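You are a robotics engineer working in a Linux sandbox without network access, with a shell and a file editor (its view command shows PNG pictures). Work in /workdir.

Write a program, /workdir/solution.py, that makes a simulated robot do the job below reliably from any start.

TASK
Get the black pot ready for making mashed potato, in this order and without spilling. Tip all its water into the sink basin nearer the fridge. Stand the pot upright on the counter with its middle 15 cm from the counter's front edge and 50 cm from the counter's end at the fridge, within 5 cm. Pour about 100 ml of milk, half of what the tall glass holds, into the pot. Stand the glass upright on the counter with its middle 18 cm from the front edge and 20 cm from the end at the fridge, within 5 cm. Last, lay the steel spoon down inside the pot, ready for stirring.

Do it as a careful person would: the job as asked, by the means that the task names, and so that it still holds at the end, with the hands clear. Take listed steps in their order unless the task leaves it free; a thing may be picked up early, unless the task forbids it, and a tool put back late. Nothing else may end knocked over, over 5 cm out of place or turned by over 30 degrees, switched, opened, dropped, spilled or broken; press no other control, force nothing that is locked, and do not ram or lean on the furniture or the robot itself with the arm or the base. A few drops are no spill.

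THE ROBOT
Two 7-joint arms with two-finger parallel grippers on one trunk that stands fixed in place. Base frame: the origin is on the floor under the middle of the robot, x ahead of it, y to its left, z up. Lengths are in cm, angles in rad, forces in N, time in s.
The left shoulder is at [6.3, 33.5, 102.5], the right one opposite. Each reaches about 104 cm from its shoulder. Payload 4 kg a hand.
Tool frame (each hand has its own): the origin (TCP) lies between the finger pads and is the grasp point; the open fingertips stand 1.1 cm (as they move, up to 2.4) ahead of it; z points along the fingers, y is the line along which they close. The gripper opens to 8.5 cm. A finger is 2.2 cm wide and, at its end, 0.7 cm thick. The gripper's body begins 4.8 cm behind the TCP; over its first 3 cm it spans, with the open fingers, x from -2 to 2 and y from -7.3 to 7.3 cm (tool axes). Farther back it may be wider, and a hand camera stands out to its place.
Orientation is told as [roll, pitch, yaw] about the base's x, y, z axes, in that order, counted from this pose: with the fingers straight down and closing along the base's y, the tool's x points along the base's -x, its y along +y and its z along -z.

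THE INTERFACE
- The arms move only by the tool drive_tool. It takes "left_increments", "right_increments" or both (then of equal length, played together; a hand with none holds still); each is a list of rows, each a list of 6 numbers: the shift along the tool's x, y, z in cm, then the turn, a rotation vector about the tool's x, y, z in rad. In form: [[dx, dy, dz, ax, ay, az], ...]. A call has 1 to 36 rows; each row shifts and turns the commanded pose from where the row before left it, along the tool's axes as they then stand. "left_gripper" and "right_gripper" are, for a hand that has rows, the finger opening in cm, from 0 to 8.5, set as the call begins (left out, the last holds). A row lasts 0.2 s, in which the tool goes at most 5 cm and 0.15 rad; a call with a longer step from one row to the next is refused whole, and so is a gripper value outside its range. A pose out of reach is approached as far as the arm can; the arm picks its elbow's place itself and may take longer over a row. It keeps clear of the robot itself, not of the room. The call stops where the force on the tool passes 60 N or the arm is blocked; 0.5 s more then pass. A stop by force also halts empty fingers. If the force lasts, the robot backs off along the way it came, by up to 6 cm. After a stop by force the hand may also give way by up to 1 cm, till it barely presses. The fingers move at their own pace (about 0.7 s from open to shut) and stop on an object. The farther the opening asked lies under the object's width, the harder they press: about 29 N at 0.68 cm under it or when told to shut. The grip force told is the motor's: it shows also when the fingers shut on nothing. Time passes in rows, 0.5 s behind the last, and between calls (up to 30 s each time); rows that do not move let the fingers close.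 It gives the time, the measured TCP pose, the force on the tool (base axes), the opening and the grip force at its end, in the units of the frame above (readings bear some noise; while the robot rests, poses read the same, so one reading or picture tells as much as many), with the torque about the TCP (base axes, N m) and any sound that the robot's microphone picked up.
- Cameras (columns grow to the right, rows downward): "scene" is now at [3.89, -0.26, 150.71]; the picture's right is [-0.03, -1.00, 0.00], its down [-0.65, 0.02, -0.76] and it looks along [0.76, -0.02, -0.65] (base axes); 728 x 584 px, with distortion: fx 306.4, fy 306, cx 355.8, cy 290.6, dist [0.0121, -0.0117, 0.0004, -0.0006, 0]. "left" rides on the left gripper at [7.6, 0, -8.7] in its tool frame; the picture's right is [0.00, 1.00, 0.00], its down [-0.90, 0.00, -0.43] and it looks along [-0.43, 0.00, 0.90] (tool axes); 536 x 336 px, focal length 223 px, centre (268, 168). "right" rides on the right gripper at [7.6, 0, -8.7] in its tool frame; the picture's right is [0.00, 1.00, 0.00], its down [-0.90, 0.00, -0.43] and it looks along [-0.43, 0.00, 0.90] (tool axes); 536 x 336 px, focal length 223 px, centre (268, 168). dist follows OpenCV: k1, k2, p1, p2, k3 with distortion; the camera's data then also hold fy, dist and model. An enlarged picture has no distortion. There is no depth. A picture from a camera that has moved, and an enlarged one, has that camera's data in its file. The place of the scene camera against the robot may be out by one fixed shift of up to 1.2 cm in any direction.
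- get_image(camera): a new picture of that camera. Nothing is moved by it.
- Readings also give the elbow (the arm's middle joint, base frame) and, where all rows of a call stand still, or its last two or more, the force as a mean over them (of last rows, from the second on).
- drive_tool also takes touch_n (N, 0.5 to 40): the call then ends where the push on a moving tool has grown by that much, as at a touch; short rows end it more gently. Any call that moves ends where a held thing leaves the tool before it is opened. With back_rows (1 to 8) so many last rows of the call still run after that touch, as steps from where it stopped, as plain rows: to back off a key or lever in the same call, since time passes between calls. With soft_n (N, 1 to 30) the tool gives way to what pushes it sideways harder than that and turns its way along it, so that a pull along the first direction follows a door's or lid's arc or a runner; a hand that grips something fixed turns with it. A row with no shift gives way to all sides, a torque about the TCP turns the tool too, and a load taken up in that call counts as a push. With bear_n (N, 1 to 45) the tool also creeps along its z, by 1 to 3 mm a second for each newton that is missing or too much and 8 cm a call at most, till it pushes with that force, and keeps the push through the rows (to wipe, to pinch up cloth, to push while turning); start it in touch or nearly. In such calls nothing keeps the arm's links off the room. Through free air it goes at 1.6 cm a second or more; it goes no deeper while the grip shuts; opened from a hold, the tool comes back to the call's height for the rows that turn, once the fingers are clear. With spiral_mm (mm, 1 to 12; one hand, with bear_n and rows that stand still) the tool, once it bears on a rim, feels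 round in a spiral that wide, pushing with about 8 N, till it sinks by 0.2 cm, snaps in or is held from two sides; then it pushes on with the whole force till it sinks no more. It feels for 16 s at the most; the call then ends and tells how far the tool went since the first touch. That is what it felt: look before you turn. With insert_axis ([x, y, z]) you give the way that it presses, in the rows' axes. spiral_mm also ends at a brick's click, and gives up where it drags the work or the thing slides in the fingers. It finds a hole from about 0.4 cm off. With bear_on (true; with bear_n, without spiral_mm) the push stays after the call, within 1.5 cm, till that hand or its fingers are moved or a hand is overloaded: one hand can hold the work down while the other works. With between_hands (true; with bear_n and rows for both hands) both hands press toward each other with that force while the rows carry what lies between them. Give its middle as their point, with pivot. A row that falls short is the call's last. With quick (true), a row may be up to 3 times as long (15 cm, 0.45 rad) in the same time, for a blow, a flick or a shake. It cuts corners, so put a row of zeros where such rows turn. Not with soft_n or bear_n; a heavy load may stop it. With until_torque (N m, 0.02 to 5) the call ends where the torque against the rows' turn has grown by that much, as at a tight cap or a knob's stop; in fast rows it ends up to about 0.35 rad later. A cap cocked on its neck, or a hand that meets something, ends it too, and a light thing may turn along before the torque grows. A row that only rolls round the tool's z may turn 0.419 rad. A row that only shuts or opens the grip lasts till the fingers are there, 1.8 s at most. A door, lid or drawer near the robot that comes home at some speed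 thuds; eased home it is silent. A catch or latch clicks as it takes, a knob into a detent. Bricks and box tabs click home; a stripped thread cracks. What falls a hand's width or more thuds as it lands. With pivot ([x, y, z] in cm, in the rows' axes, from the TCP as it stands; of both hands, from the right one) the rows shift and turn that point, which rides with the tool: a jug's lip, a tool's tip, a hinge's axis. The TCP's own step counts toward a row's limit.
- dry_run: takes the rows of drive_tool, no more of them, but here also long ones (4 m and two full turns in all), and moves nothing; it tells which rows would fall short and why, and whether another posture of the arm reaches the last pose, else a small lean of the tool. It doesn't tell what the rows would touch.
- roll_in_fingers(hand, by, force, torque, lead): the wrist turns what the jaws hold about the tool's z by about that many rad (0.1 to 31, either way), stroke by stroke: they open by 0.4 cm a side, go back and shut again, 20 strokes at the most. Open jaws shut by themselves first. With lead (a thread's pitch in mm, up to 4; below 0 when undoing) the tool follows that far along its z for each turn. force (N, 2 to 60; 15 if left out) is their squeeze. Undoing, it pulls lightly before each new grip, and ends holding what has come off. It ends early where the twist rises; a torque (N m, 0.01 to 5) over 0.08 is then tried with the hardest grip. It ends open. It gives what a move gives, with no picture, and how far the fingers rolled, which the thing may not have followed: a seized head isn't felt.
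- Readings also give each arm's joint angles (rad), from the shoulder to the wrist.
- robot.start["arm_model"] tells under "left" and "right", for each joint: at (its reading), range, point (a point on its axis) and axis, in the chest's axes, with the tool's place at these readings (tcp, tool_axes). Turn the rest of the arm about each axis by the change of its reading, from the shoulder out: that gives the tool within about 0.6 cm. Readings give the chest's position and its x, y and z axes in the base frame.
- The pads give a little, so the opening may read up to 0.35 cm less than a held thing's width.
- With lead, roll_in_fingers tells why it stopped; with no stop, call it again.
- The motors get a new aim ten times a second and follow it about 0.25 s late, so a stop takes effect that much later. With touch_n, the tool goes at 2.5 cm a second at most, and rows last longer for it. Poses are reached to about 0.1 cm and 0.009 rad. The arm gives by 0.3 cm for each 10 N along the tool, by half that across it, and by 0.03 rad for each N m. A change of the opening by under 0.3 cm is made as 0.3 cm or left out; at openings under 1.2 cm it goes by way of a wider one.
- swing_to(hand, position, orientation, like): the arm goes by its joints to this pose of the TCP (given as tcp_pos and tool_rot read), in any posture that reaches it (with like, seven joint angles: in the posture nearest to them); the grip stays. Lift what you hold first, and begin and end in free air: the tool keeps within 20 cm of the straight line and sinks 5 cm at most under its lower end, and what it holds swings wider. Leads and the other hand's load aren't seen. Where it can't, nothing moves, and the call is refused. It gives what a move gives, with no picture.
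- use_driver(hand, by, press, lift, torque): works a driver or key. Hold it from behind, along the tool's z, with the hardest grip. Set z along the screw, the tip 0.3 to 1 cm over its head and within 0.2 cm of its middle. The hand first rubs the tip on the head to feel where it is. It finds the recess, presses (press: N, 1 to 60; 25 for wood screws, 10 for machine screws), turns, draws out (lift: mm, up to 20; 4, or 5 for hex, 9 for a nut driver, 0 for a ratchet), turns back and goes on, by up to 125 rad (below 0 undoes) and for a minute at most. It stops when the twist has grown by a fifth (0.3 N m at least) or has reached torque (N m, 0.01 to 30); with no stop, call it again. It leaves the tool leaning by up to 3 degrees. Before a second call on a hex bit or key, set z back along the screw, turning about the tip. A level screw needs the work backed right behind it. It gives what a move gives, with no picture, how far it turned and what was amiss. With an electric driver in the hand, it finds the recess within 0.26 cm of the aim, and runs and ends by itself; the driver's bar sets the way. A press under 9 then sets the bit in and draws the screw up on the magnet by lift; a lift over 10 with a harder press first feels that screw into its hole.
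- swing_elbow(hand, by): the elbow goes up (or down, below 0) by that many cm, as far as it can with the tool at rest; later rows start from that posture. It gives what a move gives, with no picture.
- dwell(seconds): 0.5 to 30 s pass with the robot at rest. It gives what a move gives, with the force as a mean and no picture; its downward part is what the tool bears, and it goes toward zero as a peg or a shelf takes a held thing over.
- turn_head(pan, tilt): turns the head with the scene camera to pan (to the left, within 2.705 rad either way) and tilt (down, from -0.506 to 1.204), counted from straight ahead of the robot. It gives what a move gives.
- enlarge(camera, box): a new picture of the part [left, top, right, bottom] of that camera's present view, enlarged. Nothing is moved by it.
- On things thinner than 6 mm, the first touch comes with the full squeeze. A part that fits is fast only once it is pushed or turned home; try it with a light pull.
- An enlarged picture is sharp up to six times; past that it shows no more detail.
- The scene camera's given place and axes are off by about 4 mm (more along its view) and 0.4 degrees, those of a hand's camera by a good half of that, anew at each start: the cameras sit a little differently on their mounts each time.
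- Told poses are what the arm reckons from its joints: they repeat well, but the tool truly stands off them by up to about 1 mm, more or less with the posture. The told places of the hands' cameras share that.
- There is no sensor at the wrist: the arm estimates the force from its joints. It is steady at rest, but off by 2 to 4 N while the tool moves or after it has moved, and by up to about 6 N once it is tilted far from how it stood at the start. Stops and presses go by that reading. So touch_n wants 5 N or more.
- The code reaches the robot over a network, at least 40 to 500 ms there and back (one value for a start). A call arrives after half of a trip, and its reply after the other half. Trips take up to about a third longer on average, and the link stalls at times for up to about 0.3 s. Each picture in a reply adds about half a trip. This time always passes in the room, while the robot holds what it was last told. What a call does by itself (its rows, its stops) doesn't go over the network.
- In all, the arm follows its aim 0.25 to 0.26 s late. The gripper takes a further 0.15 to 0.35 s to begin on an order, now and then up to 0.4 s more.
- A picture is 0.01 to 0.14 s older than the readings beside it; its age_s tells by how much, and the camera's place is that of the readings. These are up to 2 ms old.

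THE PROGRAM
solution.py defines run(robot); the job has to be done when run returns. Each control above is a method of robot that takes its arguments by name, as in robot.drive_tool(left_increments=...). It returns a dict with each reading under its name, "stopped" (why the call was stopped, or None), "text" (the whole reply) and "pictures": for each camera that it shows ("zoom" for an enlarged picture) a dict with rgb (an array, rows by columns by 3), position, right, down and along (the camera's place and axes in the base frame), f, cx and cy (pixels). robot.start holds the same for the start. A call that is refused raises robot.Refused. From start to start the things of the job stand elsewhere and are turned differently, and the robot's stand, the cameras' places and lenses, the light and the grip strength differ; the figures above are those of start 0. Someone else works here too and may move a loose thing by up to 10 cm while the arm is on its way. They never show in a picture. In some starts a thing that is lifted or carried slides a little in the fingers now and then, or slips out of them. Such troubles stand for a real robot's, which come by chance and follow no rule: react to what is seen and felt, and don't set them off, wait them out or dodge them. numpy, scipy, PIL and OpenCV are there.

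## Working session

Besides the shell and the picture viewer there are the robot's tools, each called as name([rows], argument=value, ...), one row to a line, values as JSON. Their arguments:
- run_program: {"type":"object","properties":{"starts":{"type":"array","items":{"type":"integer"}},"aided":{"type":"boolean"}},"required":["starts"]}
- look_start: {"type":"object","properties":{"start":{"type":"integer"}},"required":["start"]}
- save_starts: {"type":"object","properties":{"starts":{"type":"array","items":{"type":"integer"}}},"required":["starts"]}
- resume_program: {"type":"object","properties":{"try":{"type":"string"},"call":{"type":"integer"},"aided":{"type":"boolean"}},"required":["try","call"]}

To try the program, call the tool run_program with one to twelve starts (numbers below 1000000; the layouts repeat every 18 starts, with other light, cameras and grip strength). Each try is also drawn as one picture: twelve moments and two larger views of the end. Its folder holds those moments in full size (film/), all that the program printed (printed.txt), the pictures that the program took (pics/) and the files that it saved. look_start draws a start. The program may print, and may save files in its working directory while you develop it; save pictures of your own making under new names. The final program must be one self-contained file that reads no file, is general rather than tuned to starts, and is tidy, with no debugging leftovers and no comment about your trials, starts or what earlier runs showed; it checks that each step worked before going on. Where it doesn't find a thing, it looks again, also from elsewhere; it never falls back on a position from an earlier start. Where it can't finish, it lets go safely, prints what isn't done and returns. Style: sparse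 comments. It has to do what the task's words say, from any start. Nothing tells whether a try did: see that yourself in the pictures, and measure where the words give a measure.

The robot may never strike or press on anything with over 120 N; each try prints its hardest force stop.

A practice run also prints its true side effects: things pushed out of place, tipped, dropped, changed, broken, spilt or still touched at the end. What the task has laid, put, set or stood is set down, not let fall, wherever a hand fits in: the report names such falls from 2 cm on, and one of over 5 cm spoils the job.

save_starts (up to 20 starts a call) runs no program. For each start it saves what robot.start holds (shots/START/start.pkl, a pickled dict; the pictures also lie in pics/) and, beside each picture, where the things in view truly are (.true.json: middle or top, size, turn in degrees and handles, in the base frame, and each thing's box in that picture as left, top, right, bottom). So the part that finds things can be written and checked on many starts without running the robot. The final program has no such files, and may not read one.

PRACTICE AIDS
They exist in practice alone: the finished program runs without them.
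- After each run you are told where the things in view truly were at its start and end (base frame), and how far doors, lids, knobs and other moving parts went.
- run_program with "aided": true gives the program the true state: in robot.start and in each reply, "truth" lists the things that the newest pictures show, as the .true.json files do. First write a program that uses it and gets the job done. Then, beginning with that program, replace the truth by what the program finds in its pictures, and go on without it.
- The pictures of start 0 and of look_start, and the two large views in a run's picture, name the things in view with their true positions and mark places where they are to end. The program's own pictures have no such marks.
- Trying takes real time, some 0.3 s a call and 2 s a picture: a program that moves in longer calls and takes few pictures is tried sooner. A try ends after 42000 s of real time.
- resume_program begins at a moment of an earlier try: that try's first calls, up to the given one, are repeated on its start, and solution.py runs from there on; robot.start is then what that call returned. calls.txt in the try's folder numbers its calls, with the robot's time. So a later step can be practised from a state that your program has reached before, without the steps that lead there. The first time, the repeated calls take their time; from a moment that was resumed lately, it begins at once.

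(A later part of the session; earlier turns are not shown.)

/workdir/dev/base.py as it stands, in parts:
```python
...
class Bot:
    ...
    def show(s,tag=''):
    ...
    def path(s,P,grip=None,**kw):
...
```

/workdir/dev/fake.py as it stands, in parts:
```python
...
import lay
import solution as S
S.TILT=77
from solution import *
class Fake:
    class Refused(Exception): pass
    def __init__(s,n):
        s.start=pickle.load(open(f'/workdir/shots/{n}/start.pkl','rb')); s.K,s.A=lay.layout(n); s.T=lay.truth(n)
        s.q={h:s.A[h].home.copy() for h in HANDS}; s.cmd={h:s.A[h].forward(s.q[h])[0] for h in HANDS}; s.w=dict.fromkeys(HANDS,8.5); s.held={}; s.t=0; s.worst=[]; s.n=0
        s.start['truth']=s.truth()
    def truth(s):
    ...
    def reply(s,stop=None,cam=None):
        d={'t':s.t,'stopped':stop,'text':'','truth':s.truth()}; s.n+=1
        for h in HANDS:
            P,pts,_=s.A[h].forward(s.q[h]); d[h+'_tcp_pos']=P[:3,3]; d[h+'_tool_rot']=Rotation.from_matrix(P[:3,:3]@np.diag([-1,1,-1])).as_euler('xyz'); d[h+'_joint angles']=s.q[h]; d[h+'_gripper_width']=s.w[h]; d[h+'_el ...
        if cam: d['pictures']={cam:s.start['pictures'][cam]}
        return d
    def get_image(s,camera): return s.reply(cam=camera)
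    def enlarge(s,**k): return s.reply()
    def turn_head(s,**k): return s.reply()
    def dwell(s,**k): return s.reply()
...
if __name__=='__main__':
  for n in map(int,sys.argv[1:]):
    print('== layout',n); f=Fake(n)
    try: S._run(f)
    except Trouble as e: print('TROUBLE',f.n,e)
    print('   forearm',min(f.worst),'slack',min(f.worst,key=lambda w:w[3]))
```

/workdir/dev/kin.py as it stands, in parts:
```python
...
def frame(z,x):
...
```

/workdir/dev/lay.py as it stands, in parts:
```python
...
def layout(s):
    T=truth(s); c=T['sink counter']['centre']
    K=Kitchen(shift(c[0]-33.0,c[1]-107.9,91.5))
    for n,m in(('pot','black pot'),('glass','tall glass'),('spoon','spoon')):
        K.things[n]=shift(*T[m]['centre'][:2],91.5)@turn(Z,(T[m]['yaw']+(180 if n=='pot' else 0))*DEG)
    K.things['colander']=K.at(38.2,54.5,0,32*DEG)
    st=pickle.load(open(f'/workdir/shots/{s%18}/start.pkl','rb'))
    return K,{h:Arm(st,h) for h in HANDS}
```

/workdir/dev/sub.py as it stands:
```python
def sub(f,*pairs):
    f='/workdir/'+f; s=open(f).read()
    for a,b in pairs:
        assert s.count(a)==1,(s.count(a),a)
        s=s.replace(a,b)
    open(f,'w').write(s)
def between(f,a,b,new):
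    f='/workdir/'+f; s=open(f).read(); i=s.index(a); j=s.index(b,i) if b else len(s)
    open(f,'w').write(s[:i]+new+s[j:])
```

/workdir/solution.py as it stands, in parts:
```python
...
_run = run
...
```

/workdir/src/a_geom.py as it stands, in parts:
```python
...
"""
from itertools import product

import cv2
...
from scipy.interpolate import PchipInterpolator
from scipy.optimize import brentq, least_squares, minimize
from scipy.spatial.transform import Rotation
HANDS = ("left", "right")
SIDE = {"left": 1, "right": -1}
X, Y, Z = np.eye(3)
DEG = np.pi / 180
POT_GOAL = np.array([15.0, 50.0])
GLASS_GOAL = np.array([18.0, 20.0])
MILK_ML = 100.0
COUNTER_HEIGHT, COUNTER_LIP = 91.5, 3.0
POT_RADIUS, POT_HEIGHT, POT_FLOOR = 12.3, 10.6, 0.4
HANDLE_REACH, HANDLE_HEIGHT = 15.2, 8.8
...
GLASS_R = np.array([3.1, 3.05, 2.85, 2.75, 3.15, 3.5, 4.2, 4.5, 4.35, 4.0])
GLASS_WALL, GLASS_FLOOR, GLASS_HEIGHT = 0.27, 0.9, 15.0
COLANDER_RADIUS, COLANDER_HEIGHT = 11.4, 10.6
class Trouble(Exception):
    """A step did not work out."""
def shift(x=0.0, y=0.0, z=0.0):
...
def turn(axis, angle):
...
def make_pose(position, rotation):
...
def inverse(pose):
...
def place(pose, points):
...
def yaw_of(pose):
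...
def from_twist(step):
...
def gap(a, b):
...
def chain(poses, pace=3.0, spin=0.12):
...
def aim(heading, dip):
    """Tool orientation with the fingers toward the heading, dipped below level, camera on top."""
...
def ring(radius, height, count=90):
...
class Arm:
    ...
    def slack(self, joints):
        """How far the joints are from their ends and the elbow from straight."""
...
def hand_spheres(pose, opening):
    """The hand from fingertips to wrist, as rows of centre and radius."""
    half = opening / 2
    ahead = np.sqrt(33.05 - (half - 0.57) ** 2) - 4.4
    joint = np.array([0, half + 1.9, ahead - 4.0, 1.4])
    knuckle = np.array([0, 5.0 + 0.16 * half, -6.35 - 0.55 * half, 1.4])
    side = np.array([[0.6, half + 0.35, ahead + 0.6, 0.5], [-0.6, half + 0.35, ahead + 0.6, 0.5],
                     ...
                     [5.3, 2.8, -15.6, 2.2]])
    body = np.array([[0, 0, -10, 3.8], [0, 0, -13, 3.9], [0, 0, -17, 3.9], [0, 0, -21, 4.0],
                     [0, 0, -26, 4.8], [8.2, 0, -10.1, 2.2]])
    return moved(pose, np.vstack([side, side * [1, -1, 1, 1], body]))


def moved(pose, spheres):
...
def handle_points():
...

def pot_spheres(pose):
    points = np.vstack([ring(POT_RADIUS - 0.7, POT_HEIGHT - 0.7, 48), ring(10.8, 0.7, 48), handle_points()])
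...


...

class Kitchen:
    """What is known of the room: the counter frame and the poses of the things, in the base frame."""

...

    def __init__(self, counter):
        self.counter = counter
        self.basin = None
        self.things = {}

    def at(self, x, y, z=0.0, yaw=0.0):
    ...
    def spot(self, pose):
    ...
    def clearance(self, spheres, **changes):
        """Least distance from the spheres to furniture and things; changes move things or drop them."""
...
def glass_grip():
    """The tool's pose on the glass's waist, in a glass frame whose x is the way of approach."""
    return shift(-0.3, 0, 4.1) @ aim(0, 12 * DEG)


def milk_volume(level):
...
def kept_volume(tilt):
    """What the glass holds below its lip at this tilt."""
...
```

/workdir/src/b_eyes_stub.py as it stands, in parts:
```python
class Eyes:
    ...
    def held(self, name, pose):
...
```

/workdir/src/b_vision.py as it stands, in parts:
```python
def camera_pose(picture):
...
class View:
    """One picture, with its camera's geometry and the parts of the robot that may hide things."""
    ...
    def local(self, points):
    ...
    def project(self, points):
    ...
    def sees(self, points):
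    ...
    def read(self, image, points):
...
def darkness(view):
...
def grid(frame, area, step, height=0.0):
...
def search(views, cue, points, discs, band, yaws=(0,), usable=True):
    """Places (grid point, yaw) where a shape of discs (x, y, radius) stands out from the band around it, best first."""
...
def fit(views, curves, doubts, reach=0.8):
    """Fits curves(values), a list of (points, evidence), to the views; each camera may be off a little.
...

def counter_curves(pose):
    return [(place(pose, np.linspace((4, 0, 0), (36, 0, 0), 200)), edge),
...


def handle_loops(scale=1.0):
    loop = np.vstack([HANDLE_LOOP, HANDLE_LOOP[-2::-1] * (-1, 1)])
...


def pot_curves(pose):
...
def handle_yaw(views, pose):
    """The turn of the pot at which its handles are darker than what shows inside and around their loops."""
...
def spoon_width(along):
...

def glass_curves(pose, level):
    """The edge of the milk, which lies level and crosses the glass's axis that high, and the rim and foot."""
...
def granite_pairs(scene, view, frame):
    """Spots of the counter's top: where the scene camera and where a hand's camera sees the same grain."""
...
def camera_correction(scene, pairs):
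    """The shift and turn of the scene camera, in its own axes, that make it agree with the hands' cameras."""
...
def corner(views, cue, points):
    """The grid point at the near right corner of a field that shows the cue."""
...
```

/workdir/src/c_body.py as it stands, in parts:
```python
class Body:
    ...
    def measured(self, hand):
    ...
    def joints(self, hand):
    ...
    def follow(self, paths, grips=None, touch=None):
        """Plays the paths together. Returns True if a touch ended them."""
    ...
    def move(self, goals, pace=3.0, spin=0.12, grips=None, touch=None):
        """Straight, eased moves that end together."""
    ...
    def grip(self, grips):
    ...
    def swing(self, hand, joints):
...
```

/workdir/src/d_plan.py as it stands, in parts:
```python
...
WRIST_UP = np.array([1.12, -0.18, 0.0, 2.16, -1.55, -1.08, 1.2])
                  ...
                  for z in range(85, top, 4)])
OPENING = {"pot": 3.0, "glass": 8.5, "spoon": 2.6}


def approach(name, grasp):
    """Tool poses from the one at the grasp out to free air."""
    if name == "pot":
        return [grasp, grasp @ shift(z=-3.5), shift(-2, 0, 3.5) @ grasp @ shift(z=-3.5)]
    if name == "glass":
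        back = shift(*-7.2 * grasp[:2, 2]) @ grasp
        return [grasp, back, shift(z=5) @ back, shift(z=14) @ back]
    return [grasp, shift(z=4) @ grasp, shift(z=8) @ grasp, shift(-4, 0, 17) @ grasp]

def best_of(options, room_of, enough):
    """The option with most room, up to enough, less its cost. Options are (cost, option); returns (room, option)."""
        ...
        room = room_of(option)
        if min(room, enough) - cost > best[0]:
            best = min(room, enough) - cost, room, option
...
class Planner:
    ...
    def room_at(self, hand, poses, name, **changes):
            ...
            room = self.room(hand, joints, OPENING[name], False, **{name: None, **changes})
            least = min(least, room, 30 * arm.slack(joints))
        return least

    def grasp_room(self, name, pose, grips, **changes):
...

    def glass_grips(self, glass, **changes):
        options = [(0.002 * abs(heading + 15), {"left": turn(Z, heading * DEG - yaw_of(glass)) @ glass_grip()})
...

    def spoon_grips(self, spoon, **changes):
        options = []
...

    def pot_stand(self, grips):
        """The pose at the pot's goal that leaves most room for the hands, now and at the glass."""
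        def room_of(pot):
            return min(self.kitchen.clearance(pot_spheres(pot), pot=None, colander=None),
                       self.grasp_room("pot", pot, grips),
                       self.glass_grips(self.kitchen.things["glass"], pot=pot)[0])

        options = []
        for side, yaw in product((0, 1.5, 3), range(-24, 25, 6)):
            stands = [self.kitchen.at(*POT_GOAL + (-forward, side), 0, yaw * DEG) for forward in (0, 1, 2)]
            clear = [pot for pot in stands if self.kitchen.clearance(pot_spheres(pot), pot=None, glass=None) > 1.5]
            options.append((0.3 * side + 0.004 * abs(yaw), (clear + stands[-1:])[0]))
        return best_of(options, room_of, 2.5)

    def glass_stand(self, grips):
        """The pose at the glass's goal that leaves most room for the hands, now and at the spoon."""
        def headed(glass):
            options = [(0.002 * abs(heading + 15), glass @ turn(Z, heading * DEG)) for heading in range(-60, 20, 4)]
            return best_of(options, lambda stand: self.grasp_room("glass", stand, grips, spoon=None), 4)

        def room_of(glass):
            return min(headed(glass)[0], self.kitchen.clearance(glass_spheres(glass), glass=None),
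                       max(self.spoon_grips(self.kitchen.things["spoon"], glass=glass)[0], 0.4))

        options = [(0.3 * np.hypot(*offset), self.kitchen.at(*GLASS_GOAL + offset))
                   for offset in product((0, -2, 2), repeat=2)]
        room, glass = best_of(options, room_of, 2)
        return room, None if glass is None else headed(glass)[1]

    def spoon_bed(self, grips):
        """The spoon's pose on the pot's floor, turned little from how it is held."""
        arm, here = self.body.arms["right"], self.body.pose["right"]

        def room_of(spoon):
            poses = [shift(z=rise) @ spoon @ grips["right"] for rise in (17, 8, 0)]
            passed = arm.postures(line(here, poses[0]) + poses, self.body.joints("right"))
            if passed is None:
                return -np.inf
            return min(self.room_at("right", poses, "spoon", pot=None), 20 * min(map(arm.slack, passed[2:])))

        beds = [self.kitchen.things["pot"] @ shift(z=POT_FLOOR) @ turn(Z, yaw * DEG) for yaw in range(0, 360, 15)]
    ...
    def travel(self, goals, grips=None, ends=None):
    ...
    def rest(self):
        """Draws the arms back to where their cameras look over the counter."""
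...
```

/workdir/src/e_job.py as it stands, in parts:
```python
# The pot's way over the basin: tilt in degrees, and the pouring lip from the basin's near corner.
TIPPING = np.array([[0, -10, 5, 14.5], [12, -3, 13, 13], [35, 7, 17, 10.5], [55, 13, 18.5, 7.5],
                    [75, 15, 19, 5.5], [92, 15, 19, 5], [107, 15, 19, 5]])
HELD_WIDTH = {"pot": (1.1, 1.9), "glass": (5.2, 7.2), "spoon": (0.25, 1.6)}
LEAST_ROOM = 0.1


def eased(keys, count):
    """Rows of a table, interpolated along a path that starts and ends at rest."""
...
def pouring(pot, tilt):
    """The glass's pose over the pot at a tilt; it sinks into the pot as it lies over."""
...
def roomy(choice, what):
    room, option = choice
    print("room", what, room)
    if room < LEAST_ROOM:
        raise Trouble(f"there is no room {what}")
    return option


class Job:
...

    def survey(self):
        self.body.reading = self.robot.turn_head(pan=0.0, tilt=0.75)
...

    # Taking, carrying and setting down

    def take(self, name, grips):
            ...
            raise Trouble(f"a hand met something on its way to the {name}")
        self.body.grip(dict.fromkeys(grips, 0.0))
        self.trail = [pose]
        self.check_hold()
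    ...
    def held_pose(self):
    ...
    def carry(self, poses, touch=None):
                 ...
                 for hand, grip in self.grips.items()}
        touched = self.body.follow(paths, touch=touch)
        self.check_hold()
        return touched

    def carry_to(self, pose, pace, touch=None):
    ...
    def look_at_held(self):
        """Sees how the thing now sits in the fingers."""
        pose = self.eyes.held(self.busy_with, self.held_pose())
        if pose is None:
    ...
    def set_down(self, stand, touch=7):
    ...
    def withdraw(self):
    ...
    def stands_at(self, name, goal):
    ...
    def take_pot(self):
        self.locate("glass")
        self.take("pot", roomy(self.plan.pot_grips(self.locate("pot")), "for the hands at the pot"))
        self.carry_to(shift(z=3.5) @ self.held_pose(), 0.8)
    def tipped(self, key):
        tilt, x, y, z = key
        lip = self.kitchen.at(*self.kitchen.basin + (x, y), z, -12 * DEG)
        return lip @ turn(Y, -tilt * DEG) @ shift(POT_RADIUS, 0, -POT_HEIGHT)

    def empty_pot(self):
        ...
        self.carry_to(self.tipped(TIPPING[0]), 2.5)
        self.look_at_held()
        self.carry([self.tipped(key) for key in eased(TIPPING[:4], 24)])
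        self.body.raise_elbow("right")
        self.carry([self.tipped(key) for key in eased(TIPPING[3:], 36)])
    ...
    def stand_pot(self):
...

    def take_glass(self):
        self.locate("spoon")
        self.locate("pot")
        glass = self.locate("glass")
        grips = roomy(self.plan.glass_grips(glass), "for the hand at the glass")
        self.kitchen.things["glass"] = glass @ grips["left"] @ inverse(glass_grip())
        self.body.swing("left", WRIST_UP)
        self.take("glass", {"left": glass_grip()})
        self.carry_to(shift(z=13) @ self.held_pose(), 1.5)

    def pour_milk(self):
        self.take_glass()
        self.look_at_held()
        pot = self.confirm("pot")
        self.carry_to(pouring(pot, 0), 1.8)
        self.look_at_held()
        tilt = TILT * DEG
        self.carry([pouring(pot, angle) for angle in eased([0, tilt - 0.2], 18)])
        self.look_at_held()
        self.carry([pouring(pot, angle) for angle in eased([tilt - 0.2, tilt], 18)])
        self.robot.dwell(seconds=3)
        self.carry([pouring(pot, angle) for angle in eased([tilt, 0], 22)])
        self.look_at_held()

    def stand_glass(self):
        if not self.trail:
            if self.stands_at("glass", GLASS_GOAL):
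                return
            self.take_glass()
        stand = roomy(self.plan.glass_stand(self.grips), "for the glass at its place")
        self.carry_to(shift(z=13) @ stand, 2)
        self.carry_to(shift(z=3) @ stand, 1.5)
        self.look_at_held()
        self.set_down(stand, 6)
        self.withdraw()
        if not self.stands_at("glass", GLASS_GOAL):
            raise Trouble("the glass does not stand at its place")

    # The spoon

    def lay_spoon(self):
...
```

```bash
cd /workdir; cp -r src src_old; cat > src/c_eyes.py <<'E'


# How each thing is looked at: its curves, the heights of its middle and its grip, its size, the agreement
# from which it counts as seen, and the doubts about its shift, turn and milk as it stands and as it is held.
Sight = namedtuple("Sight", "curves middle grip size least standing held")
SIGHTS = {
    "pot": Sight(pot_curves, 7, HANDLE_HEIGHT, 19, 0.35, (1, 1, 0, 0, 0, 0.08), (0.7, 0.2, 0.5, 0.03, 0.15, 0.03)),
    "glass": Sight(glass_curves, 7.5, GLASS_WAIST, 10, 0.35, (1, 1, 0, 0, 0, 0, 0.7), (0.5, 0.1, 0.5, 0.02, 0.12, 0, 0.7)),
    "spoon": Sight(spoon_curves, 1, 0, 12, 0.42, (1, 0.5, 0, 0, 0, 0.08), None),
    "colander": Sight(colander_curves, 8, 0, 17, 0.3, (2, 2, 0, 0, 0, 0), None),
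}


def match(name, views, guess, doubts):
    """Fits a thing near a guess. Returns the agreement, the pose and, for the glass, the milk's level."""
    sight = SIGHTS[name]

    def pose_of(values):
        return guess @ shift(z=sight.grip) @ from_twist(values[:6]) @ shift(z=-sight.grip)

    def from_level(level):
        agreement, values = fit(views, lambda values: sight.curves(pose_of(values), *level + values[6:]), doubts)
        return agreement, pose_of(values), level + values[6:].sum()

    return max(map(from_level, (3.5, 5.5, 7.5, 9.5) if name == "glass" else (0,)), key=itemgetter(0))


def standing(position, yaw=0.0):
    return shift(*position[:2], COUNTER_HEIGHT) @ turn(Z, yaw)


def guesses(name, views, counter, level):
    """Rough poses at which the thing may be, the likeliest first."""
    if name == "pot":
        found = search(views, darkness, grid(counter, [(-15, 55), (15, 95)], 0.5, 10), [(0, 0, POT_RADIUS)], 1.5)
        rims = [fit_flat(views, lambda pose: pot_curves(pose)[:1], standing(point), (1, 1, 0))[1]
                for point, _ in found[:3]]
        poses = [rim @ turn(Z, handle_yaw(views, rim)) for rim in rims]
    elif name == "colander":
        found = search(views, yellowness, grid(counter, [(0, 66), (0, 100)], 0.5, 9), [(0, 0, COLANDER_RADIUS)], 4)
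        poses = [fit_flat(views, colander_curves, standing(found[0][0]), (2, 2, 0), 1.5)[1]]
    elif name == "glass":
        found = search(views, milkiness, grid(counter, [(-5, 50), (-5, 56)], 0.25, level - 1), [(0, 0, 3)], 4)
        poses = [standing(point) for point, _ in found[:3]]
    else:
        area = [(-8, 50), (-8, 60)]
        along = np.arange(-9, 9.1, 0.5)
        found = search(views, darkness, grid(counter, area, 0.25, 1), np.c_[along, 0 * along, spoon_width(along)], 1.2,
                       range(0, 360, 5), (grid(np.eye(4), area, 0.25) > (-1, 0.5, -1)).all(axis=2))
        poses = [standing(point, yaw) for point, yaw in found[:12]]
    ranked = sorted((match(name, views, pose, SIGHTS[name].standing) for pose in poses), key=itemgetter(0), reverse=True)
    return [pose for _, pose, _ in ranked[:2]]


class Eyes:
    """Takes pictures, and keeps the kitchen up to date with what they show."""

    def __init__(self, body):
        self.body = body
        self.kitchen = None
        self.level = GLASS_HEIGHT / 2
        self.correction = np.eye(4)
        self.pictures = dict(body.robot.start["pictures"])
        self.mounts = {hand: inverse(body.measured(hand)) @ camera_pose(self.pictures[hand]) for hand in HANDS}

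    def screens(self, name):
        """Spheres for all that may hide the named thing."""
        things = self.kitchen.things if self.kitchen else {}
        others = [moved(things[other], spheres) for other, spheres in BULK.items() if other in things and other != name]
        return np.vstack([self.body.spheres(hand) for hand in HANDS] + others)

    def view(self, camera, picture, name):
        pose = camera_pose(picture)
        return View(picture, pose if camera in HANDS else pose @ self.correction, self.screens(name))

    def expected(self, camera, name):
        """The geometry of the camera's present view, without a new picture."""
        if camera in HANDS:
            return View(self.pictures[camera], self.body.measured(camera) @ self.mounts[camera], self.screens(name))
        return self.view(camera, self.pictures[camera], name)

    def whole(self, camera, name=None):
        self.pictures[camera] = self.body.robot.get_image(camera=camera)["pictures"][camera]
        return self.view(camera, self.pictures[camera], name)

    def close_up(self, camera, point, radius, name=None):
        view = self.expected(camera, name)
        half = view.size / view.size[1] * radius * view.focal / max(view.local(point)[2], 1)
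        if half[1] > 0.45 * view.size[1]:
            return self.whole(camera, name)
        middle = np.clip(view.project(point), half, view.size - half)
        box = np.r_[middle - half, middle + half].astype(int).tolist()
        return self.view(camera, self.body.robot.enlarge(camera=camera, box=box)["pictures"]["zoom"], name)

    def survey(self):
        """The kitchen with its counter and basin, or None."""
        left, right, scene = map(self.whole, CAMERAS)
        top = grid(standing((0, 0)), [(5, 95), (-95, 20)], 0.5)
        counter = standing(corner([scene], lambda view: -darkness(view), top) + (1.3, 0, 0))
        close = self.close_up("scene", place(counter, (18, 25, 0)), 30)
        pairs = granite_pairs(close, right, counter)
        if len(pairs) < 6:
            return None
        correction = camera_correction(close, pairs)
        self.correction, close.pose = self.correction @ correction, close.pose @ correction
        agreement, counter = fit_flat([right, close], counter_curves, counter, (2, 2, 0.05), 1.2)
        views = [left, self.close_up("scene", place(counter, (22, 80, 0)), 32)]
        rough = make_pose(corner(views, smoothness, grid(counter, [(-1, 55), (45, 130)], 0.5)), counter[:3, :3])
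        likeness, basin = max((fit_flat(views, basin_curves, rough @ shift(x, y), (2, 2, 0), 1.2)
                               for x, y in product((-2, 2), (-3, 0, 3))), key=itemgetter(0))
        if min(agreement, likeness) < 0.35:
            return None
        self.kitchen = Kitchen(counter, basin)
        return self.kitchen

    def inspect(self, name, guess, held=False):
        """Looks closely for the thing at a guess, with each camera that has it in sight. Its pose, or None."""
        sight = SIGHTS[name]
        guess = guess if held else standing(guess[:3, 3], yaw_of(guess))
        outline = np.vstack([curve for curve, _ in sight.curves(guess)])
        views = [self.close_up(camera, place(guess, (0, 0, sight.middle)), sight.size, name)
                 for camera in CAMERAS if self.expected(camera, name).sees(outline).mean() > 0.3]
        if not views:
            return None
        agreement, pose, level = match(name, views, guess, sight.held if held else sight.standing)
        if agreement < sight.least:
            return None
        if name == "glass":
            self.level = level
        self.kitchen.things[name] = pose
        return pose

    def leads(self, name):
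        if name in self.kitchen.things:
            yield self.kitchen.things[name]
        middle, radius = ((20, 22, 0), 30) if name in ("glass", "spoon") else ((25, 55, 5), 36)
        views = [self.whole(hand, name) for hand in HANDS]
        views.append(self.close_up("scene", place(self.kitchen.counter, middle), radius, name))
        yield from guesses(name, views, self.kitchen.counter, self.level)

    def find(self, name):
        """Looks where the thing was last seen and then all over the counter. Its pose, or None."""
        for guess in self.leads(name):
            pose = self.inspect(name, guess)
            if pose is not None:
                return pose
        return None
E
cat > /tmp/a.py <<'E'
import sys; sys.path.insert(0,'dev')
from sub import *
sub('src/a_geom.py',
('from itertools import product\n','from collections import namedtuple\nfrom itertools import product\nfrom operator import itemgetter\n'),
('least_squares, minimize','least_squares'),
('SIDE = {','CAMERAS = (*HANDS, "scene")\nSIDE = {'),
('POT_RADIUS, POT_HEIGHT, POT_FLOOR =','BASIN_DEPTH, BASIN_WIDTH, BASIN_FLANGE = 42.0, 37.0, 3.0\nPOT_RADIUS, POT_HEIGHT, POT_FLOOR ='),
('GLASS_WALL, GLASS_FLOOR, GLASS_HEIGHT = 0.27, 0.9, 15.0','GLASS_WALL, GLASS_FLOOR, GLASS_WAIST, GLASS_HEIGHT = 0.27, 0.9, 4.1, 15.0'),
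('shift(-0.3, 0, 4.1)','shift(-0.3, 0, GLASS_WAIST)'),
('[8.2, 0, -10.1, 2.2]])','[8.2, 0, -10.1, 2.2], [-3.5, 0, -9.5, 1.9]])'),
('''    def __init__(self, counter):
        self.counter = counter
        self.basin = None
''','''    def __init__(self, counter, basin):
        self.counter, self.basin = counter, basin
'''),
('the counter frame and the poses of the things, in the base frame.','the frames of counter and basin and the poses of the things, in the base frame.'),
)
between('src/a_geom.py','def pot_spheres','class Kitchen','''# Spheres along the pot's outline, and spheres that fill the things which may hide others.
POT_OUTLINE = np.insert(np.vstack([ring(POT_RADIUS - 0.7, POT_HEIGHT - 0.7, 48), ring(10.8, 0.7, 48), handle_points()]),
                        3, 0.7, axis=1)
BULK = {"pot": np.insert(np.vstack([ring(8.2, 7.2, 14), ring(7.8, 3.4, 14)]), 3, 3.5, axis=1),
        "glass": np.array([[0, 0, 2.5, 3.6], [0, 0, 8.5, 4.5], [0, 0, 12.0, 5.0]])}


''')
s=open('src/a_geom.py').read()+'''

def pouring_tilt(volume):
    """The tilt at which the glass keeps this much."""
    return brentq(lambda tilt: kept_volume(tilt) - volume, 0.1, 2.0)
'''
open('src/a_geom.py','w').write(s)
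sub('src/b_vision.py',
('def glass_curves(pose, level):','def glass_curves(pose, level=GLASS_HEIGHT / 2):'),
('def counter_curves(pose):','''def fit_flat(views, curves, guess, doubts, reach=0.8):
    """Fits curves(pose) by a shift and a turn on the level. Returns the agreement and the pose."""
    def pose_of(values):
        return guess @ shift(*values[:2]) @ turn(Z, values[2])

    agreement, values = fit(views, lambda values: curves(pose_of(values)), doubts, reach)
    return agreement, pose_of(values)


def counter_curves(pose):'''),
('def handle_loops(','''def basin_curves(pose):
    depth, width, flange = BASIN_DEPTH, BASIN_WIDTH, BASIN_FLANGE
    sides = [((x, 3, 0), (x, width - 3, 0)) for x in (-flange, 0, depth)]
    sides += [((3, y, 0), (depth - 3, y, 0)) for y in (-flange, 0, width)]
    return [(place(pose, np.linspace(start, end, 120)), edge) for start, end in sides]


def colander_curves(pose):
    return [(place(pose, ring(COLANDER_RADIUS, COLANDER_HEIGHT, 300)), edge)]


def handle_loops('''))
E
python /tmp/a.py
cat > /tmp/a.py <<'E'
import sys; sys.path.insert(0,'dev')
from sub import *
sub('src/d_plan.py',
('''OPENING = {"pot": 3.0, "glass": 8.5, "spoon": 2.6}
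''','''OPENING = {"pot": 3.0, "glass": 8.5, "spoon": 2.6}
LOOKOUTS = [shift(44, -31, 124) @ aim(0, 50 * DEG), shift(38, -10, 126) @ aim(-10 * DEG, 45 * DEG)]
LEAST_ROOM = 0.1
LIFTING_REACH = 90.0
'''),
('''        if min(room, enough) - cost > best[0]:''','''        if room > LEAST_ROOM and min(room, enough) - cost > best[0]:'''),
('30 * arm.slack(joints))\n        return least','30 * arm.slack(joints), 6 * joints[3] - 1.5)\n        return least'),
)
between('src/d_plan.py','    def glass_grips','    def spoon_grips','''    def glass_room(self, glass, grips, **changes):
        """The room for a hand at the glass; passing close over the flat spoon is avoided but allowed."""
        (hand,) = grips
        if np.linalg.norm(glass[:2, 3] - self.body.arms[hand].points[1, :2]) > LIFTING_REACH:
            return -np.inf
        room = self.grasp_room("glass", glass, grips, spoon=None, **changes)
        poses = chain(approach("glass", glass @ grips[hand])[1::-1], 2)
        spheres = np.vstack([hand_spheres(pose @ shift(z=-1), OPENING["glass"]) for pose in poses])
        return min(room, max(4 * self.kitchen.clearance(spheres, glass=None, pot=None), 0.6))

    def glass_grips(self, glass, hands=("left",), **changes):
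        options = [(0.002 * abs(heading + 15) + 4 * hands.index(hand),
                    {hand: turn(Z, heading * DEG - yaw_of(glass)) @ glass_grip()})
                   for hand, heading in product(hands, HEADINGS)]
        return best_of(options, lambda grips: self.glass_room(glass, grips, **changes), 4)

''')
between('src/d_plan.py','    def pot_stand','    def spoon_bed','''    def pot_stand(self, grips):
        """The pose at the pot's goal that leaves most room for the hands, now and at the glass."""
        def room_of(pot):
            return min(self.kitchen.clearance(moved(pot, POT_OUTLINE), pot=None, colander=None),
                       self.grasp_room("pot", pot, grips),
                       max(self.glass_grips(self.kitchen.things["glass"], pot=pot)[0] + 0.5, 2 * LEAST_ROOM))

        options = []
        for side, yaw in product((0, 1.5, 3), range(-24, 25, 6)):
            stands = [self.kitchen.at(*POT_GOAL + (-forward, side), 0, yaw * DEG) for forward in (0, 0.8, 1.6)]
            clear = [pot for pot in stands if self.kitchen.clearance(moved(pot, POT_OUTLINE), pot=None, glass=None) > 1]
            options.append((0.1 * side + 0.002 * abs(yaw), (clear + stands[-1:])[0]))
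        return best_of(options, room_of, 2.5)

    def glass_stand(self, grips, spots, next_room):
        """The glass's pose at one of the spots (cost, place) that leaves most room, now and for the next step."""
        def headed(glass):
            options = [(0.002 * abs(heading + 15), glass @ turn(Z, heading * DEG)) for heading in HEADINGS]
            return best_of(options, lambda stand: self.glass_room(stand, grips), 4)

        def room_of(glass):
            room = min(self.kitchen.clearance(moved(glass, BULK["glass"]), glass=None), headed(glass)[0])
            return min(room, next_room(glass)) if room > LEAST_ROOM else room

        room, glass = best_of([(cost, self.kitchen.at(*spot)) for cost, spot in spots], room_of, 2)
        return room, None if glass is None else headed(glass)[1]

    def glass_goal(self, grips):
        spots = [(0, GLASS_GOAL)] + [(0.3 * radius, GLASS_GOAL + offset[:2])
                                     for radius, count in ((1.8, 4), (3.2, 8)) for offset in ring(radius, 0, count)]
        spoon = self.kitchen.things["spoon"]
        return self.glass_stand(grips, spots, lambda glass: max(self.spoon_grips(spoon, glass=glass)[0] + 1, 0.2))

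    def glass_handover(self, grips):
        here = self.kitchen.spot(self.kitchen.things["glass"])
        spots = [(0.1 * np.linalg.norm(here - spot), spot) for spot in product(range(7, 32, 3), range(14, 28, 3))
                 if np.linalg.norm(GLASS_GOAL - spot) > 6.5]
        return self.glass_stand(grips, spots, lambda glass: self.glass_grips(shift(1, -1) @ glass)[0] - 1)

''')
sub('src/d_plan.py',('LEAST_ROOM = 0.1\n','HEADINGS = range(-60, 44, 4)\nLEAST_ROOM = 0.1\n'))

sub('src/e_job.py',
('''[[0, -10, 5, 14.5], [12, -3, 13, 13], [35, 7, 17, 10.5], [55, 13, 18.5, 7.5],
                    [75, 15, 19, 5.5], [92, 15, 19, 5], [107, 15, 19, 5]]''','''[[0, -11, 4, 14.5], [12, -4, 12, 13], [35, 6, 16, 10.5], [55, 12, 17.5, 7.5],
                    [75, 14, 18, 5.5], [92, 14, 18, 5], [107, 14, 18, 5]]'''),
('LEAST_ROOM = 0.1\n','MILK_MARGIN = 10.0\nATTEMPTS = 6\n'),
('''    room, option = choice
    print("room", what, room)
    if room < LEAST_ROOM:
        raise Trouble(f"there is no room {what}")
    return option
''','''    if choice[1] is None:
        raise Trouble(f"there is no room {what}")
    return choice[1]
'''),
('''        lip = self.kitchen.at(*self.kitchen.basin + (x, y), z, -12 * DEG)
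''','''        lip = self.kitchen.basin @ shift(x, y, z) @ turn(Z, -12 * DEG)
'''),
('''        self.body.grip(dict.fromkeys(grips, 0.0))
''','''        if name == "glass":
            self.confirm(name)
        self.body.grip(dict.fromkeys(grips, 0.0))
'''),
('''        touched = self.body.follow(paths, touch=touch)
''','''        touched = self.body.follow(paths, touch=touch)
        self.kitchen.things[self.busy_with] = self.held_pose()
'''),
('self.eyes.held(self.busy_with, self.held_pose())','self.eyes.inspect(self.busy_with, self.held_pose(), held=True)'),
('''        self.locate("glass")
        self.take("pot"''','''        self.eyes.find("glass")
        self.take("pot"'''),
('''            self.look_at_held()
            self.locate("glass")
''','''            self.look_at_held()
            self.eyes.find("glass")
'''),
)
between('src/e_job.py','    def survey(self):','    # Taking','''    def works(self, action, words):
        try:
            action()
        except (Trouble, self.robot.Refused) as trouble:
            print(f"Trouble while trying to {words}: {trouble}")
            return False
        return True

    def achieves(self, step, words):
        """Tries a step until it works, with the hands emptied and clear after each failure."""
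        for _ in range(ATTEMPTS):
            if self.works(step, words):
                return True
            if not any(self.works(self.let_go, "set down what is held") for _ in range(3)):
                self.works(self.withdraw, "clear the hands")
        return False

    # Looking

    def seek(self, name, look):
        """Looks for something, from other places too if it takes that."""
        found = look()
        for lookout in LOOKOUTS:
            if found is None:
                self.plan.travel({"right": lookout})
                found = look()
        self.plan.rest()
        if found is None:
            raise Trouble(f"the {name} was not found")
        return found

    def locate(self, name):
        return self.seek(name, lambda: self.eyes.find(name))

    def survey(self):
        self.body.reading = self.robot.turn_head(pan=0.0, tilt=0.75)
        self.plan.rest()
        self.kitchen = self.plan.kitchen = self.seek("counter with its sink", self.eyes.survey)
        for name in ("pot", "glass", "spoon"):
            self.locate(name)
        self.eyes.find("colander")

    def confirm(self, name):
        """Looks closely at the thing until it is sure to be at rest where it was seen before."""
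        for _ in range(3):
            known = self.kitchen.things[name]
            seen = self.eyes.inspect(name, known)
            change = np.inf if seen is None else np.dot(gap(known, seen), (1, 8))
            if change < 0.6:
                return seen
            if change > 1.6:
                break
        raise Trouble(f"the {name} is not where it was seen before")

''')
between('src/e_job.py','    def take_glass',None,'''    def take_glass(self):
        """Takes the glass in the left hand; where that cannot get at it, the right hand first stands it nearer."""
        self.eyes.find("spoon")
        for hands in (HANDS, ("left",)):
            glass = self.locate("glass")
            ((hand, grip),) = roomy(self.plan.glass_grips(glass, hands), "for a hand at the glass").items()
            self.kitchen.things["glass"] = glass @ grip @ inverse(glass_grip())
            self.body.swing(hand, WRIST_UP)
            self.take("glass", {hand: glass_grip()})
            self.carry_to(shift(z=13) @ self.held_pose(), 1.5)
            if hand == "left":
                return
            self.put_glass(roomy(self.plan.glass_handover(self.grips), "for the glass within the left hand's reach"))

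    def put_glass(self, stand):
        self.carry_to(shift(z=13) @ stand, 2)
        self.carry_to(shift(z=3) @ stand, 1.5)
        self.look_at_held()
        self.set_down(stand, 6)
        self.withdraw()

    def milk_in_glass(self):
        self.look_at_held()
        return milk_volume(self.eyes.level)

    def pour_milk(self):
        self.stand_pot()
        self.take_glass()
        volume = self.milk_in_glass()
        if self.milk_to_keep is None:
            self.milk_to_keep = volume - (MILK_ML + volume / 2) / 2
        # Milk stands above the lip before it runs, so the glass goes a little past the tilt that would just keep the rest.
        tilt = pouring_tilt(self.milk_to_keep) + 2 * DEG
        for _ in range(5):
            if volume < self.milk_to_keep + MILK_MARGIN:
                break
            pot = self.confirm("pot")
            self.carry_to(pouring(pot, 0), 1.8)
            self.carry([pouring(pot, angle) for angle in eased([0, tilt - 0.3], 18)])
            self.confirm("pot")
            self.carry([pouring(pot, angle) for angle in eased([tilt - 0.3, tilt], 22)])
            self.robot.dwell(seconds=3)
            self.carry([pouring(pot, angle) for angle in eased([tilt, 0], 22)])
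            volume = self.milk_in_glass()
            tilt += np.clip((volume - self.milk_to_keep - MILK_MARGIN) / 12, 0.2, 1.5) * DEG
        else:
            raise Trouble("too little milk has left the glass")
        if volume < self.milk_to_keep - 2 * MILK_MARGIN:
            print(f"About {self.milk_to_keep - volume:.0f} ml too much milk has left the glass.")

    def stand_glass(self):
        if not self.trail:
            if self.stands_at("glass", GLASS_GOAL):
                return
            self.take_glass()
        self.put_glass(roomy(self.plan.glass_goal(self.grips), "for the glass at its place"))
        if not self.stands_at("glass", GLASS_GOAL):
            raise Trouble("the glass does not stand at its place")

    # The spoon

    def lay_spoon(self):
        self.stand_pot()
        self.take("spoon", roomy(self.plan.spoon_grips(self.locate("spoon")), "for the hand at the spoon"))
        self.carry(chain(approach("spoon", self.held_pose()), 1.2))
        bed = roomy(self.plan.spoon_bed(self.grips), "for the hand over the pot")
        self.carry_to(shift(z=17) @ bed, 3)
        self.confirm("pot")
        touched = self.carry_to(shift(z=1.2) @ bed, 0.5, touch=10) or self.carry_to(shift(z=-1) @ bed, 0.15, touch=6)
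        if not touched or gap(self.held_pose(), bed)[0] > 2:
            raise Trouble("the spoon did not come to rest on the pot's floor")
        self.carry_to(shift(z=0.2) @ self.held_pose(), 1)
        self.body.grip({"right": OPENING["spoon"]})
        self.busy_with, self.grips, self.trail = None, {}, []
        self.body.move({"right": shift(z=16) @ self.body.pose["right"]})

    def finish(self):
        self.plan.rest()
        self.stand_pot()
        self.stand_glass()


def run(robot):
    job = Job(robot)
    steps = [("look over the counter", job.survey),
             ("tip the water into the sink", job.empty_pot),
             ("stand the pot at its place", job.stand_pot),
             ("pour the milk into the pot", job.pour_milk),
             ("stand the glass at its place", job.stand_glass),
             ("lay the spoon in the pot", job.lay_spoon),
             ("clear the hands and check the result", job.finish)]
    for index, (words, step) in enumerate(steps):
        if not job.achieves(step, words):
            print("Not done: " + "; ".join(words for words, _ in steps[index:]))
            return
    print("Done.")
''')
E
python /tmp/a.py; python - <<'E'
import sys; sys.path.insert(0,'/workdir/src')
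from a_geom import *
for t in(55,58,60,62,64,66,68,70.5,72,73,75,76.8): print(t,round(kept_volume(t*DEG)))
print(pouring_tilt(100)/DEG)
E
```

```text
55 299
58 275
60 258
62 240
64 221
66 200
68 177
70.5 148
72 131
73 120
75 98
76.8 80
74.83314287278904
```

```bash
cd /workdir; cat > /tmp/a.py <<'E'
import sys; sys.path.insert(0,'dev')
from sub import *
sub('src/e_job.py',
('''            pot = self.confirm("pot")
            self.carry_to(pouring(pot, 0), 1.8)
            self.carry([pouring(pot, angle) for angle in eased([0, tilt - 0.3], 18)])
            self.confirm("pot")
            self.carry([pouring(pot, angle) for angle in eased([tilt - 0.3, tilt], 22)])
''','''            self.carry_to(pouring(self.kitchen.things["pot"], 0), 1.8)
            pot = self.confirm("pot")
            self.carry([pouring(pot, angle) for angle in eased([0, tilt - 0.25], 18)])
            self.carry([pouring(pot, angle) for angle in eased([tilt - 0.25, tilt], 22)])
'''))
sub('dev/lay.py',("K=Kitchen(shift(c[0]-33.0,c[1]-107.9,91.5))","C=shift(c[0]-33.0,c[1]-107.9,91.5); K=Kitchen(C,C@shift(11.35,76.55))"))
sub('dev/fake.py',('''import solution as S
S.TILT=77
from solution import *
''','''import types,time
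S=types.ModuleType('S')
for p in('a_geom','b_vision','c_body','c_eyes','d_plan','e_job'): exec(compile(open(f'/workdir/src/{p}.py').read(),f'/workdir/src/{p}.py','exec'),S.__dict__)
globals().update({k:v for k,v in S.__dict__.items() if not k.startswith('__')})
class Eyes:
    def __init__(s,body): s.f=body.robot; s.level=8.0
    def survey(s): s.kitchen=Kitchen(s.f.K.counter,s.f.K.basin); return s.kitchen
    def find(s,name): P=s.f.K.things[name]; s.kitchen.things[name]=P=standing(P[:3,3],yaw_of(P)); return P
    def inspect(s,name,guess,held=False):
        if s.f.poured: s.level=5.3
        P=guess if held else make_pose(s.find(name)[:3,3],guess[:3,:3]); s.kitchen.things[name]=P; return P
S.Eyes=Eyes
def roomy(choice,what,plain=S.roomy):
    print(''.join(w[0] for w in what.split() if w not in('for','the')),'%.1f'%choice[0],'(%.0fs)'%(time.process_time()-Fake.cpu)); return plain(choice,what)
S.roomy=roomy
'''),
("s.t=0; s.worst=[]","s.t=0; s.poured=False; s.worst=[]"),
("'truth':s.truth()}; s.n+=1","'truth':s.truth()}; s.n+=1; Fake.cpu=time.process_time(); s.poured|=s.K.things['glass'][2,2]<.3"),
('''  for n in map(int,sys.argv[1:]):
    print('== layout',n); f=Fake(n)
    try: S._run(f)''','''  for arg in sys.argv[1:]:
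    n,*mv=arg.split(':'); print('== layout',arg); f=Fake(int(n))
    if mv: f.K.things[mv[0]]=shift(float(mv[1]),float(mv[2]))@f.K.things[mv[0]]@turn(Z,float((mv+[0])[3])*DEG)
    try: S.run(f)'''),
("print('   forearm',min(f.worst),'slack',min(f.worst,key=lambda w:w[3]))","print('arm %.1f'%min(f.worst)[0],'slack %.2f'%min(w[3] for w in f.worst),f.K.spot(f.K.things['pot']),f.K.spot(f.K.things['glass']))"))
E
python /tmp/a.py; rm src/b_eyes_stub.py
cat > dev/fk.sh <<'E'
cd /workdir; A=(${@:-$(seq 0 17)}); H=$(( (${#A[@]}+1)/2 ))
OMP_NUM_THREADS=1 python dev/fake.py ${A[@]:0:$H} > /tmp/f1.txt 2>&1 & OMP_NUM_THREADS=1 python dev/fake.py ${A[@]:$H} > /tmp/f2.txt 2>&1; wait; cat /tmp/f1.txt /tmp/f2.txt | grep -v "^tilt\|^touch" | sed 's/np.float64//g; s/\(\.[0-9][0-9]\)[0-9]*/\1/g; s/  */ /g; s/ (0s)//' | tr '\n' '|' | sed 's/== /\n/g'
E
bash dev/fk.sh
```

```text
layout 0|hap 3.3|paip 2.8 (2s)| sw l 0.42| sw r 0.41|ahag 2.3| sw l 2.45|gaip 3.8| sw l 2.45|has 2.8|hop 3.0|Done.|arm 3.3 slack 0.19 [13.4 51.5] [18. 20.]|
layout 1|hap 3.3|paip 3.1 (1s)|ahag 2.7| sw l 2.46|gaip 3.9| sw l 2.45|has 3.5|hop 3.1|Done.|arm 4.1 slack 0.17 [13.4 50. ] [18. 20.]|
layout 2|hap 3.3|paip 2.7 (1s)|ahag 2.2| sw l 2.57|gaip 4.7| sw l 2.46|has 3.7|hop 2.9|Done.|arm 4.4 slack 0.18 [13.4 51.5] [18. 20.]|
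layout 3|hap 2.1|paip 2.4 (3s)| sw l 0.45| sw r 0.76|ahag 1.9| sw l 2.45|gaip 3.5| sw l 2.45|has 2.5|hop 3.5|Done.|arm 2.8 slack 0.12 [13.4 53. ] [18. 20.]|
layout 4|hap 3.3|paip 3.2|ahag 2.7| sw l 2.55|gaip 2.2| sw l 2.46|has 2.8|hop 3.5|Done.|arm 3.8 slack 0.10 [13.4 50. ] [18. 20.]|
layout 5| sw r 0.46|hap 3.3|paip 3.4 (1s)|ahag 3.6| sw l 2.49|gaip 3.8| sw l 2.45|has 2.8|hop 3.7|Done.|arm 4.4 slack 0.18 [13.4 50. ] [18. 20.]|
layout 6|hap 3.3|paip 0.2|ahag 3.2| sw r 2.59|gwlhr 0.8 (3s)| sw r 2.58|ahag 1.7| sw l 2.57|gaip 2.0 (1s)| sw l 2.46|has 3.1|hop 3.0|Done.|arm 2.8 slack 0.08 [13.4 50. ] [16.2 20. ]|
layout 7|hap 3.3|paip 2.6|ahag 3.2| sw l 2.49|gaip 2.4| sw l 2.45|has 2.2|hop 3.6| sw r 0.48|Done.|arm 2.2 slack 0.16 [13.4 50. ] [18. 20.]|
layout 8|hap 3.3|paip 1.7 (3s)|ahag 1.2| sw l 2.46|gaip 4.2| sw l 2.45|has 3.2|hop 3.5|Done.|arm 4.1 slack 0.18 [13.4 53. ] [18. 20.]|
layout 9|hap 3.3|paip 2.9|ahag 2.4| sw l 2.56|gaip 3.1| sw l 2.46|has 2.8|hop 3.2|Done.|arm 3.5 slack 0.18 [13.4 50. ] [18. 20.]|
layout 10|hap 3.3|paip 4.3|ahag 4.6| sw l 2.46|gaip 3.9| sw l 2.45|has 2.9|hop 2.9|Done.|arm 3.5 slack 0.16 [13.4 50. ] [18. 20.]|
layout 11|hap 3.3|paip 2.4 (1s)|ahag 1.9| sw l 2.48|gaip 3.9| sw l 2.45|has 3.0|hop 4.3|Done.|arm 4.4 slack 0.18 [13.4 50. ] [18. 20.]|
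layout 12|hap 3.3|paip 2.5 (1s)| sw l 0.41|ahag 2.0| sw l 2.45|gaip 3.1| sw l 2.45|has 3.5|hop 3.5|Done.|arm 4.4 slack 0.08 [13.4 50. ] [18. 20.]|
layout 13|hap 3.3|paip 2.6 (1s)| sw l 0.43| sw r 0.55|ahag 2.1| sw l 2.45|gaip 2.2| sw l 2.45|has 3.9|hop 3.6|Done.|arm 4.4 slack 0.18 [13.4 50. ] [18. 20.]|
layout 14| sw r 0.59|hap 3.3|paip 2.6 (3s)|ahag 3.2| sw l 2.43|gaip 1.7| sw l 2.45|has 0.7|hop 2.9|Done.|arm -0.1 slack 0.17 [13.4 53. ] [18. 20.]|
layout 15|hap 2.9|paip 1.7 (3s)|ahag 1.5| sw l 2.41|gaip 3.0| sw l 2.45|has 2.0|hop 2.8|Done.|arm 1.8 slack 0.12 [13.4 53. ] [18. 20.]|
layout 16|hap 3.3|paip 2.8|ahag 2.3| sw l 2.55|gaip 3.0| sw l 2.46|has 2.0|hop 2.9|Done.|arm 4.4 slack 0.18 [13.4 50. ] [18. 20.]|
layout 17|hap 3.3|paip 4.3|ahag 4.8| sw l 2.54|gaip 3.1| sw l 2.46|has 3.7|hop 2.9|Done.|arm 4.4 slack 0.16 [13.4 50. ] [18. 20.]|
```

```bash
cd /workdir; cat > /tmp/t.py <<'E'
import sys; sys.path.insert(0,'dev')
from fake import *
f=Fake(14); plain=f.drive_tool
def dt(**k):
    n=len(f.worst); r=plain(**k); w=f.worst[n:]
    if min(w)[0]<2.5:
        h=min(w)[2]; sp=f.A[h].spheres(f.q[h]); print(f.n,h,np.array([x[0] for x in w]),f.q[h],f.cmd[h][:3,3],'\n  ',np.array([f.K.clearance(s[None]) for s in sp]),place(inverse(f.K.counter),sp[[3,-1],:3]).ravel())
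    return r
f.drive_tool=dt; S.run(f)
E
python /tmp/t.py; grep -v "NOTE\|enlarge\|get_image" runs/008_start14/printed.txt | sed -n '/room for the hand at the spoon/,+24p' | cut -c1-200
```

```text
 sw r 0.591953036817523
hap 3.3 (0s)
paip 2.6 (3s)
ahag 3.2 (0s)
 sw l 2.437349055446616
gaip 1.7 (0s)
 sw l 2.4506927872735966
has 0.7 (0s)
44 right [14.6 13.  11.4  9.9  8.6  7.5  6.7  6.2  6.1  6.5  7.   7.6  8.3  9.   9.8 10.7 11.7 12.7 13.7 14.9 14.1 12.5 10.9  9.5  8.1  6.7  5.4  4.2  3.1  2. ] [ 0.2  0.6 -0.1  0.9  0.4  1.7 -1.9] [ 62.9 -32.5 111.3] 
   [22.1 21.7 21.5 20.6 23.7 21.8 15.9  9.5  2. ] [-7.4 23.6 45.5 23.  31.3 48.7]
45 right [ 1.8  1.   0.1 -0.1  0.4  0.7] [ 0.2  0.7 -0.1  0.9  0.4  1.5 -1.9] [ 66.9 -32.5 102.3] 
   [21.7 21.5 21.8 21.  23.6 18.2 12.5  6.6  0.7] [-3.5 24.  42.5 27.  31.3 39.7]
46 right [1.6 3.2 4.2] [ 0.2  0.7 -0.1  1.   0.4  1.4 -2. ] [ 66.9 -32.5  98.3] 
   [21.6 21.5 21.8 21.1 23.3 18.3 13.1  8.3  4.2] [-3.  24.1 42.  26.9 31.3 35.7]
51 right [ 7.1  6.2  5.2  4.3  3.4  2.5  1.6  0.8  0.3  0.  -0.1  0.   0.3  0.7  1.2  1.6  2.1] [ 0.2  0.6 -0.1  0.9  0.4  1.6 -1.9] [ 62.9 -32.5 111.1] 
   [22.1 21.7 21.5 20.6 23.7 21.9 15.9  9.5  2.1] [-7.4 23.6 45.5 22.9 31.3 48.5]
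hop 2.9 (0s)
52 right [ 2.2  2.6  3.2  4.   5.   6.1  7.3  8.6 10.  11.3 12.6 13.9 15.1 16.2 17.1 17.9 18.6 18.9 19.1] [ 0.8  0.7 -0.2  0.7  0.5  1.8 -2.1] [ 49.7   1.6 111.5] 
   [29.8 29.4 30.  30.6 29.3 27.3 25.8 24.1 19.1] [-12.2  38.5  43.7   5.9  63.6  48.9]
Done.
room for the hand at the spoon 1.7698798028400748
111 drive_tool t 190.3 rt 1430 20 
      r [62.82, -34.01, 111.39] F [-0.1, -2.0, 0.7] w 2.65 0.0 q [-0.26, 0.56, -0.09, 0.94, -0.32, 1.56, 1.7]
114 drive_tool t 193.2 rt 1436 6 
      r [66.79, -34.0, 102.42] F [-0.6, 2.1, 1.0] w 2.65 0.1 q [-0.25, 0.68, -0.1, 1.02, -0.31, 1.37, 1.75]
115 drive_tool t 194.6 rt 1437 3 
      r [66.82, -33.98, 98.43] F [0.1, -1.3, 1.5] w 2.65 0.0 q [-0.25, 0.7, -0.1, 1.11, -0.31, 1.26, 1.78]
118 drive_tool t 196.8 rt 1442 3 
      r [66.9, -33.95, 95.38] F [-0.4, 0.8, 1.2] w 2.65 0.0 q [-0.26, 0.73, -0.11, 1.17, -0.31, 1.18, 1.81]
119 drive_tool t 200.1 rt 1446 13 STOP stopped in row 12 (right hand): the force on the tool changed by as much as was asked; the commanded pose now lies on the row's line, as far along as the tool go
      r [66.83, -34.01, 94.32] F [0.6, -0.5, 2.4] w 2.65 0.2 q [-0.26, 0.74, -0.12, 1.18, -0.31, 1.16, 1.82]
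120 drive_tool t 201.0 rt 1447 1 
      r [66.85, -33.99, 94.53] F [0.7, 0.7, 0.7] w 2.65 0.1 q [-0.26, 0.73, -0.12, 1.18, -0.31, 1.16, 1.82]
121 drive_tool t 203.4 rt 1450 5 
      r [66.86, -33.99, 94.53] F [0.7, 0.6, 0.7] w 0.68 36.1 q [-0.26, 0.73, -0.12, 1.18, -0.31, 1.16, 1.82]
   TRUE spoon [67.0, -34.3, 92.4] 87.0 2
122 drive_tool t 207.6 rt 1457 17 
      r [62.71, -34.02, 111.54] F [1.2, -0.7, -0.9] w 0.68 35.8 q [-0.28, 0.56, -0.13, 0.94, -0.3, 1.55, 1.69]
   TRUE spoon [62.9, -34.4, 109.4] 87.0 2
   TRUE spoon [62.9, -34.4, 109.3] 87.0 2
room for the hand over the pot 8.627327194381559
129 drive_tool t 214.5 rt 1472 18 
      r [50.74, -1.22, 111.93] F [0.3, -0.9, -0.7] w 0.68 35.8 q [0.32, 0.38, -0.23, 1.22, -0.18, 1.28, 1.15]
   TRUE spoon [51.0, -1.5, 109.8] 94.0 2
   TRUE spoon [51.0, -1.6, 109.8] 94.0 2
```

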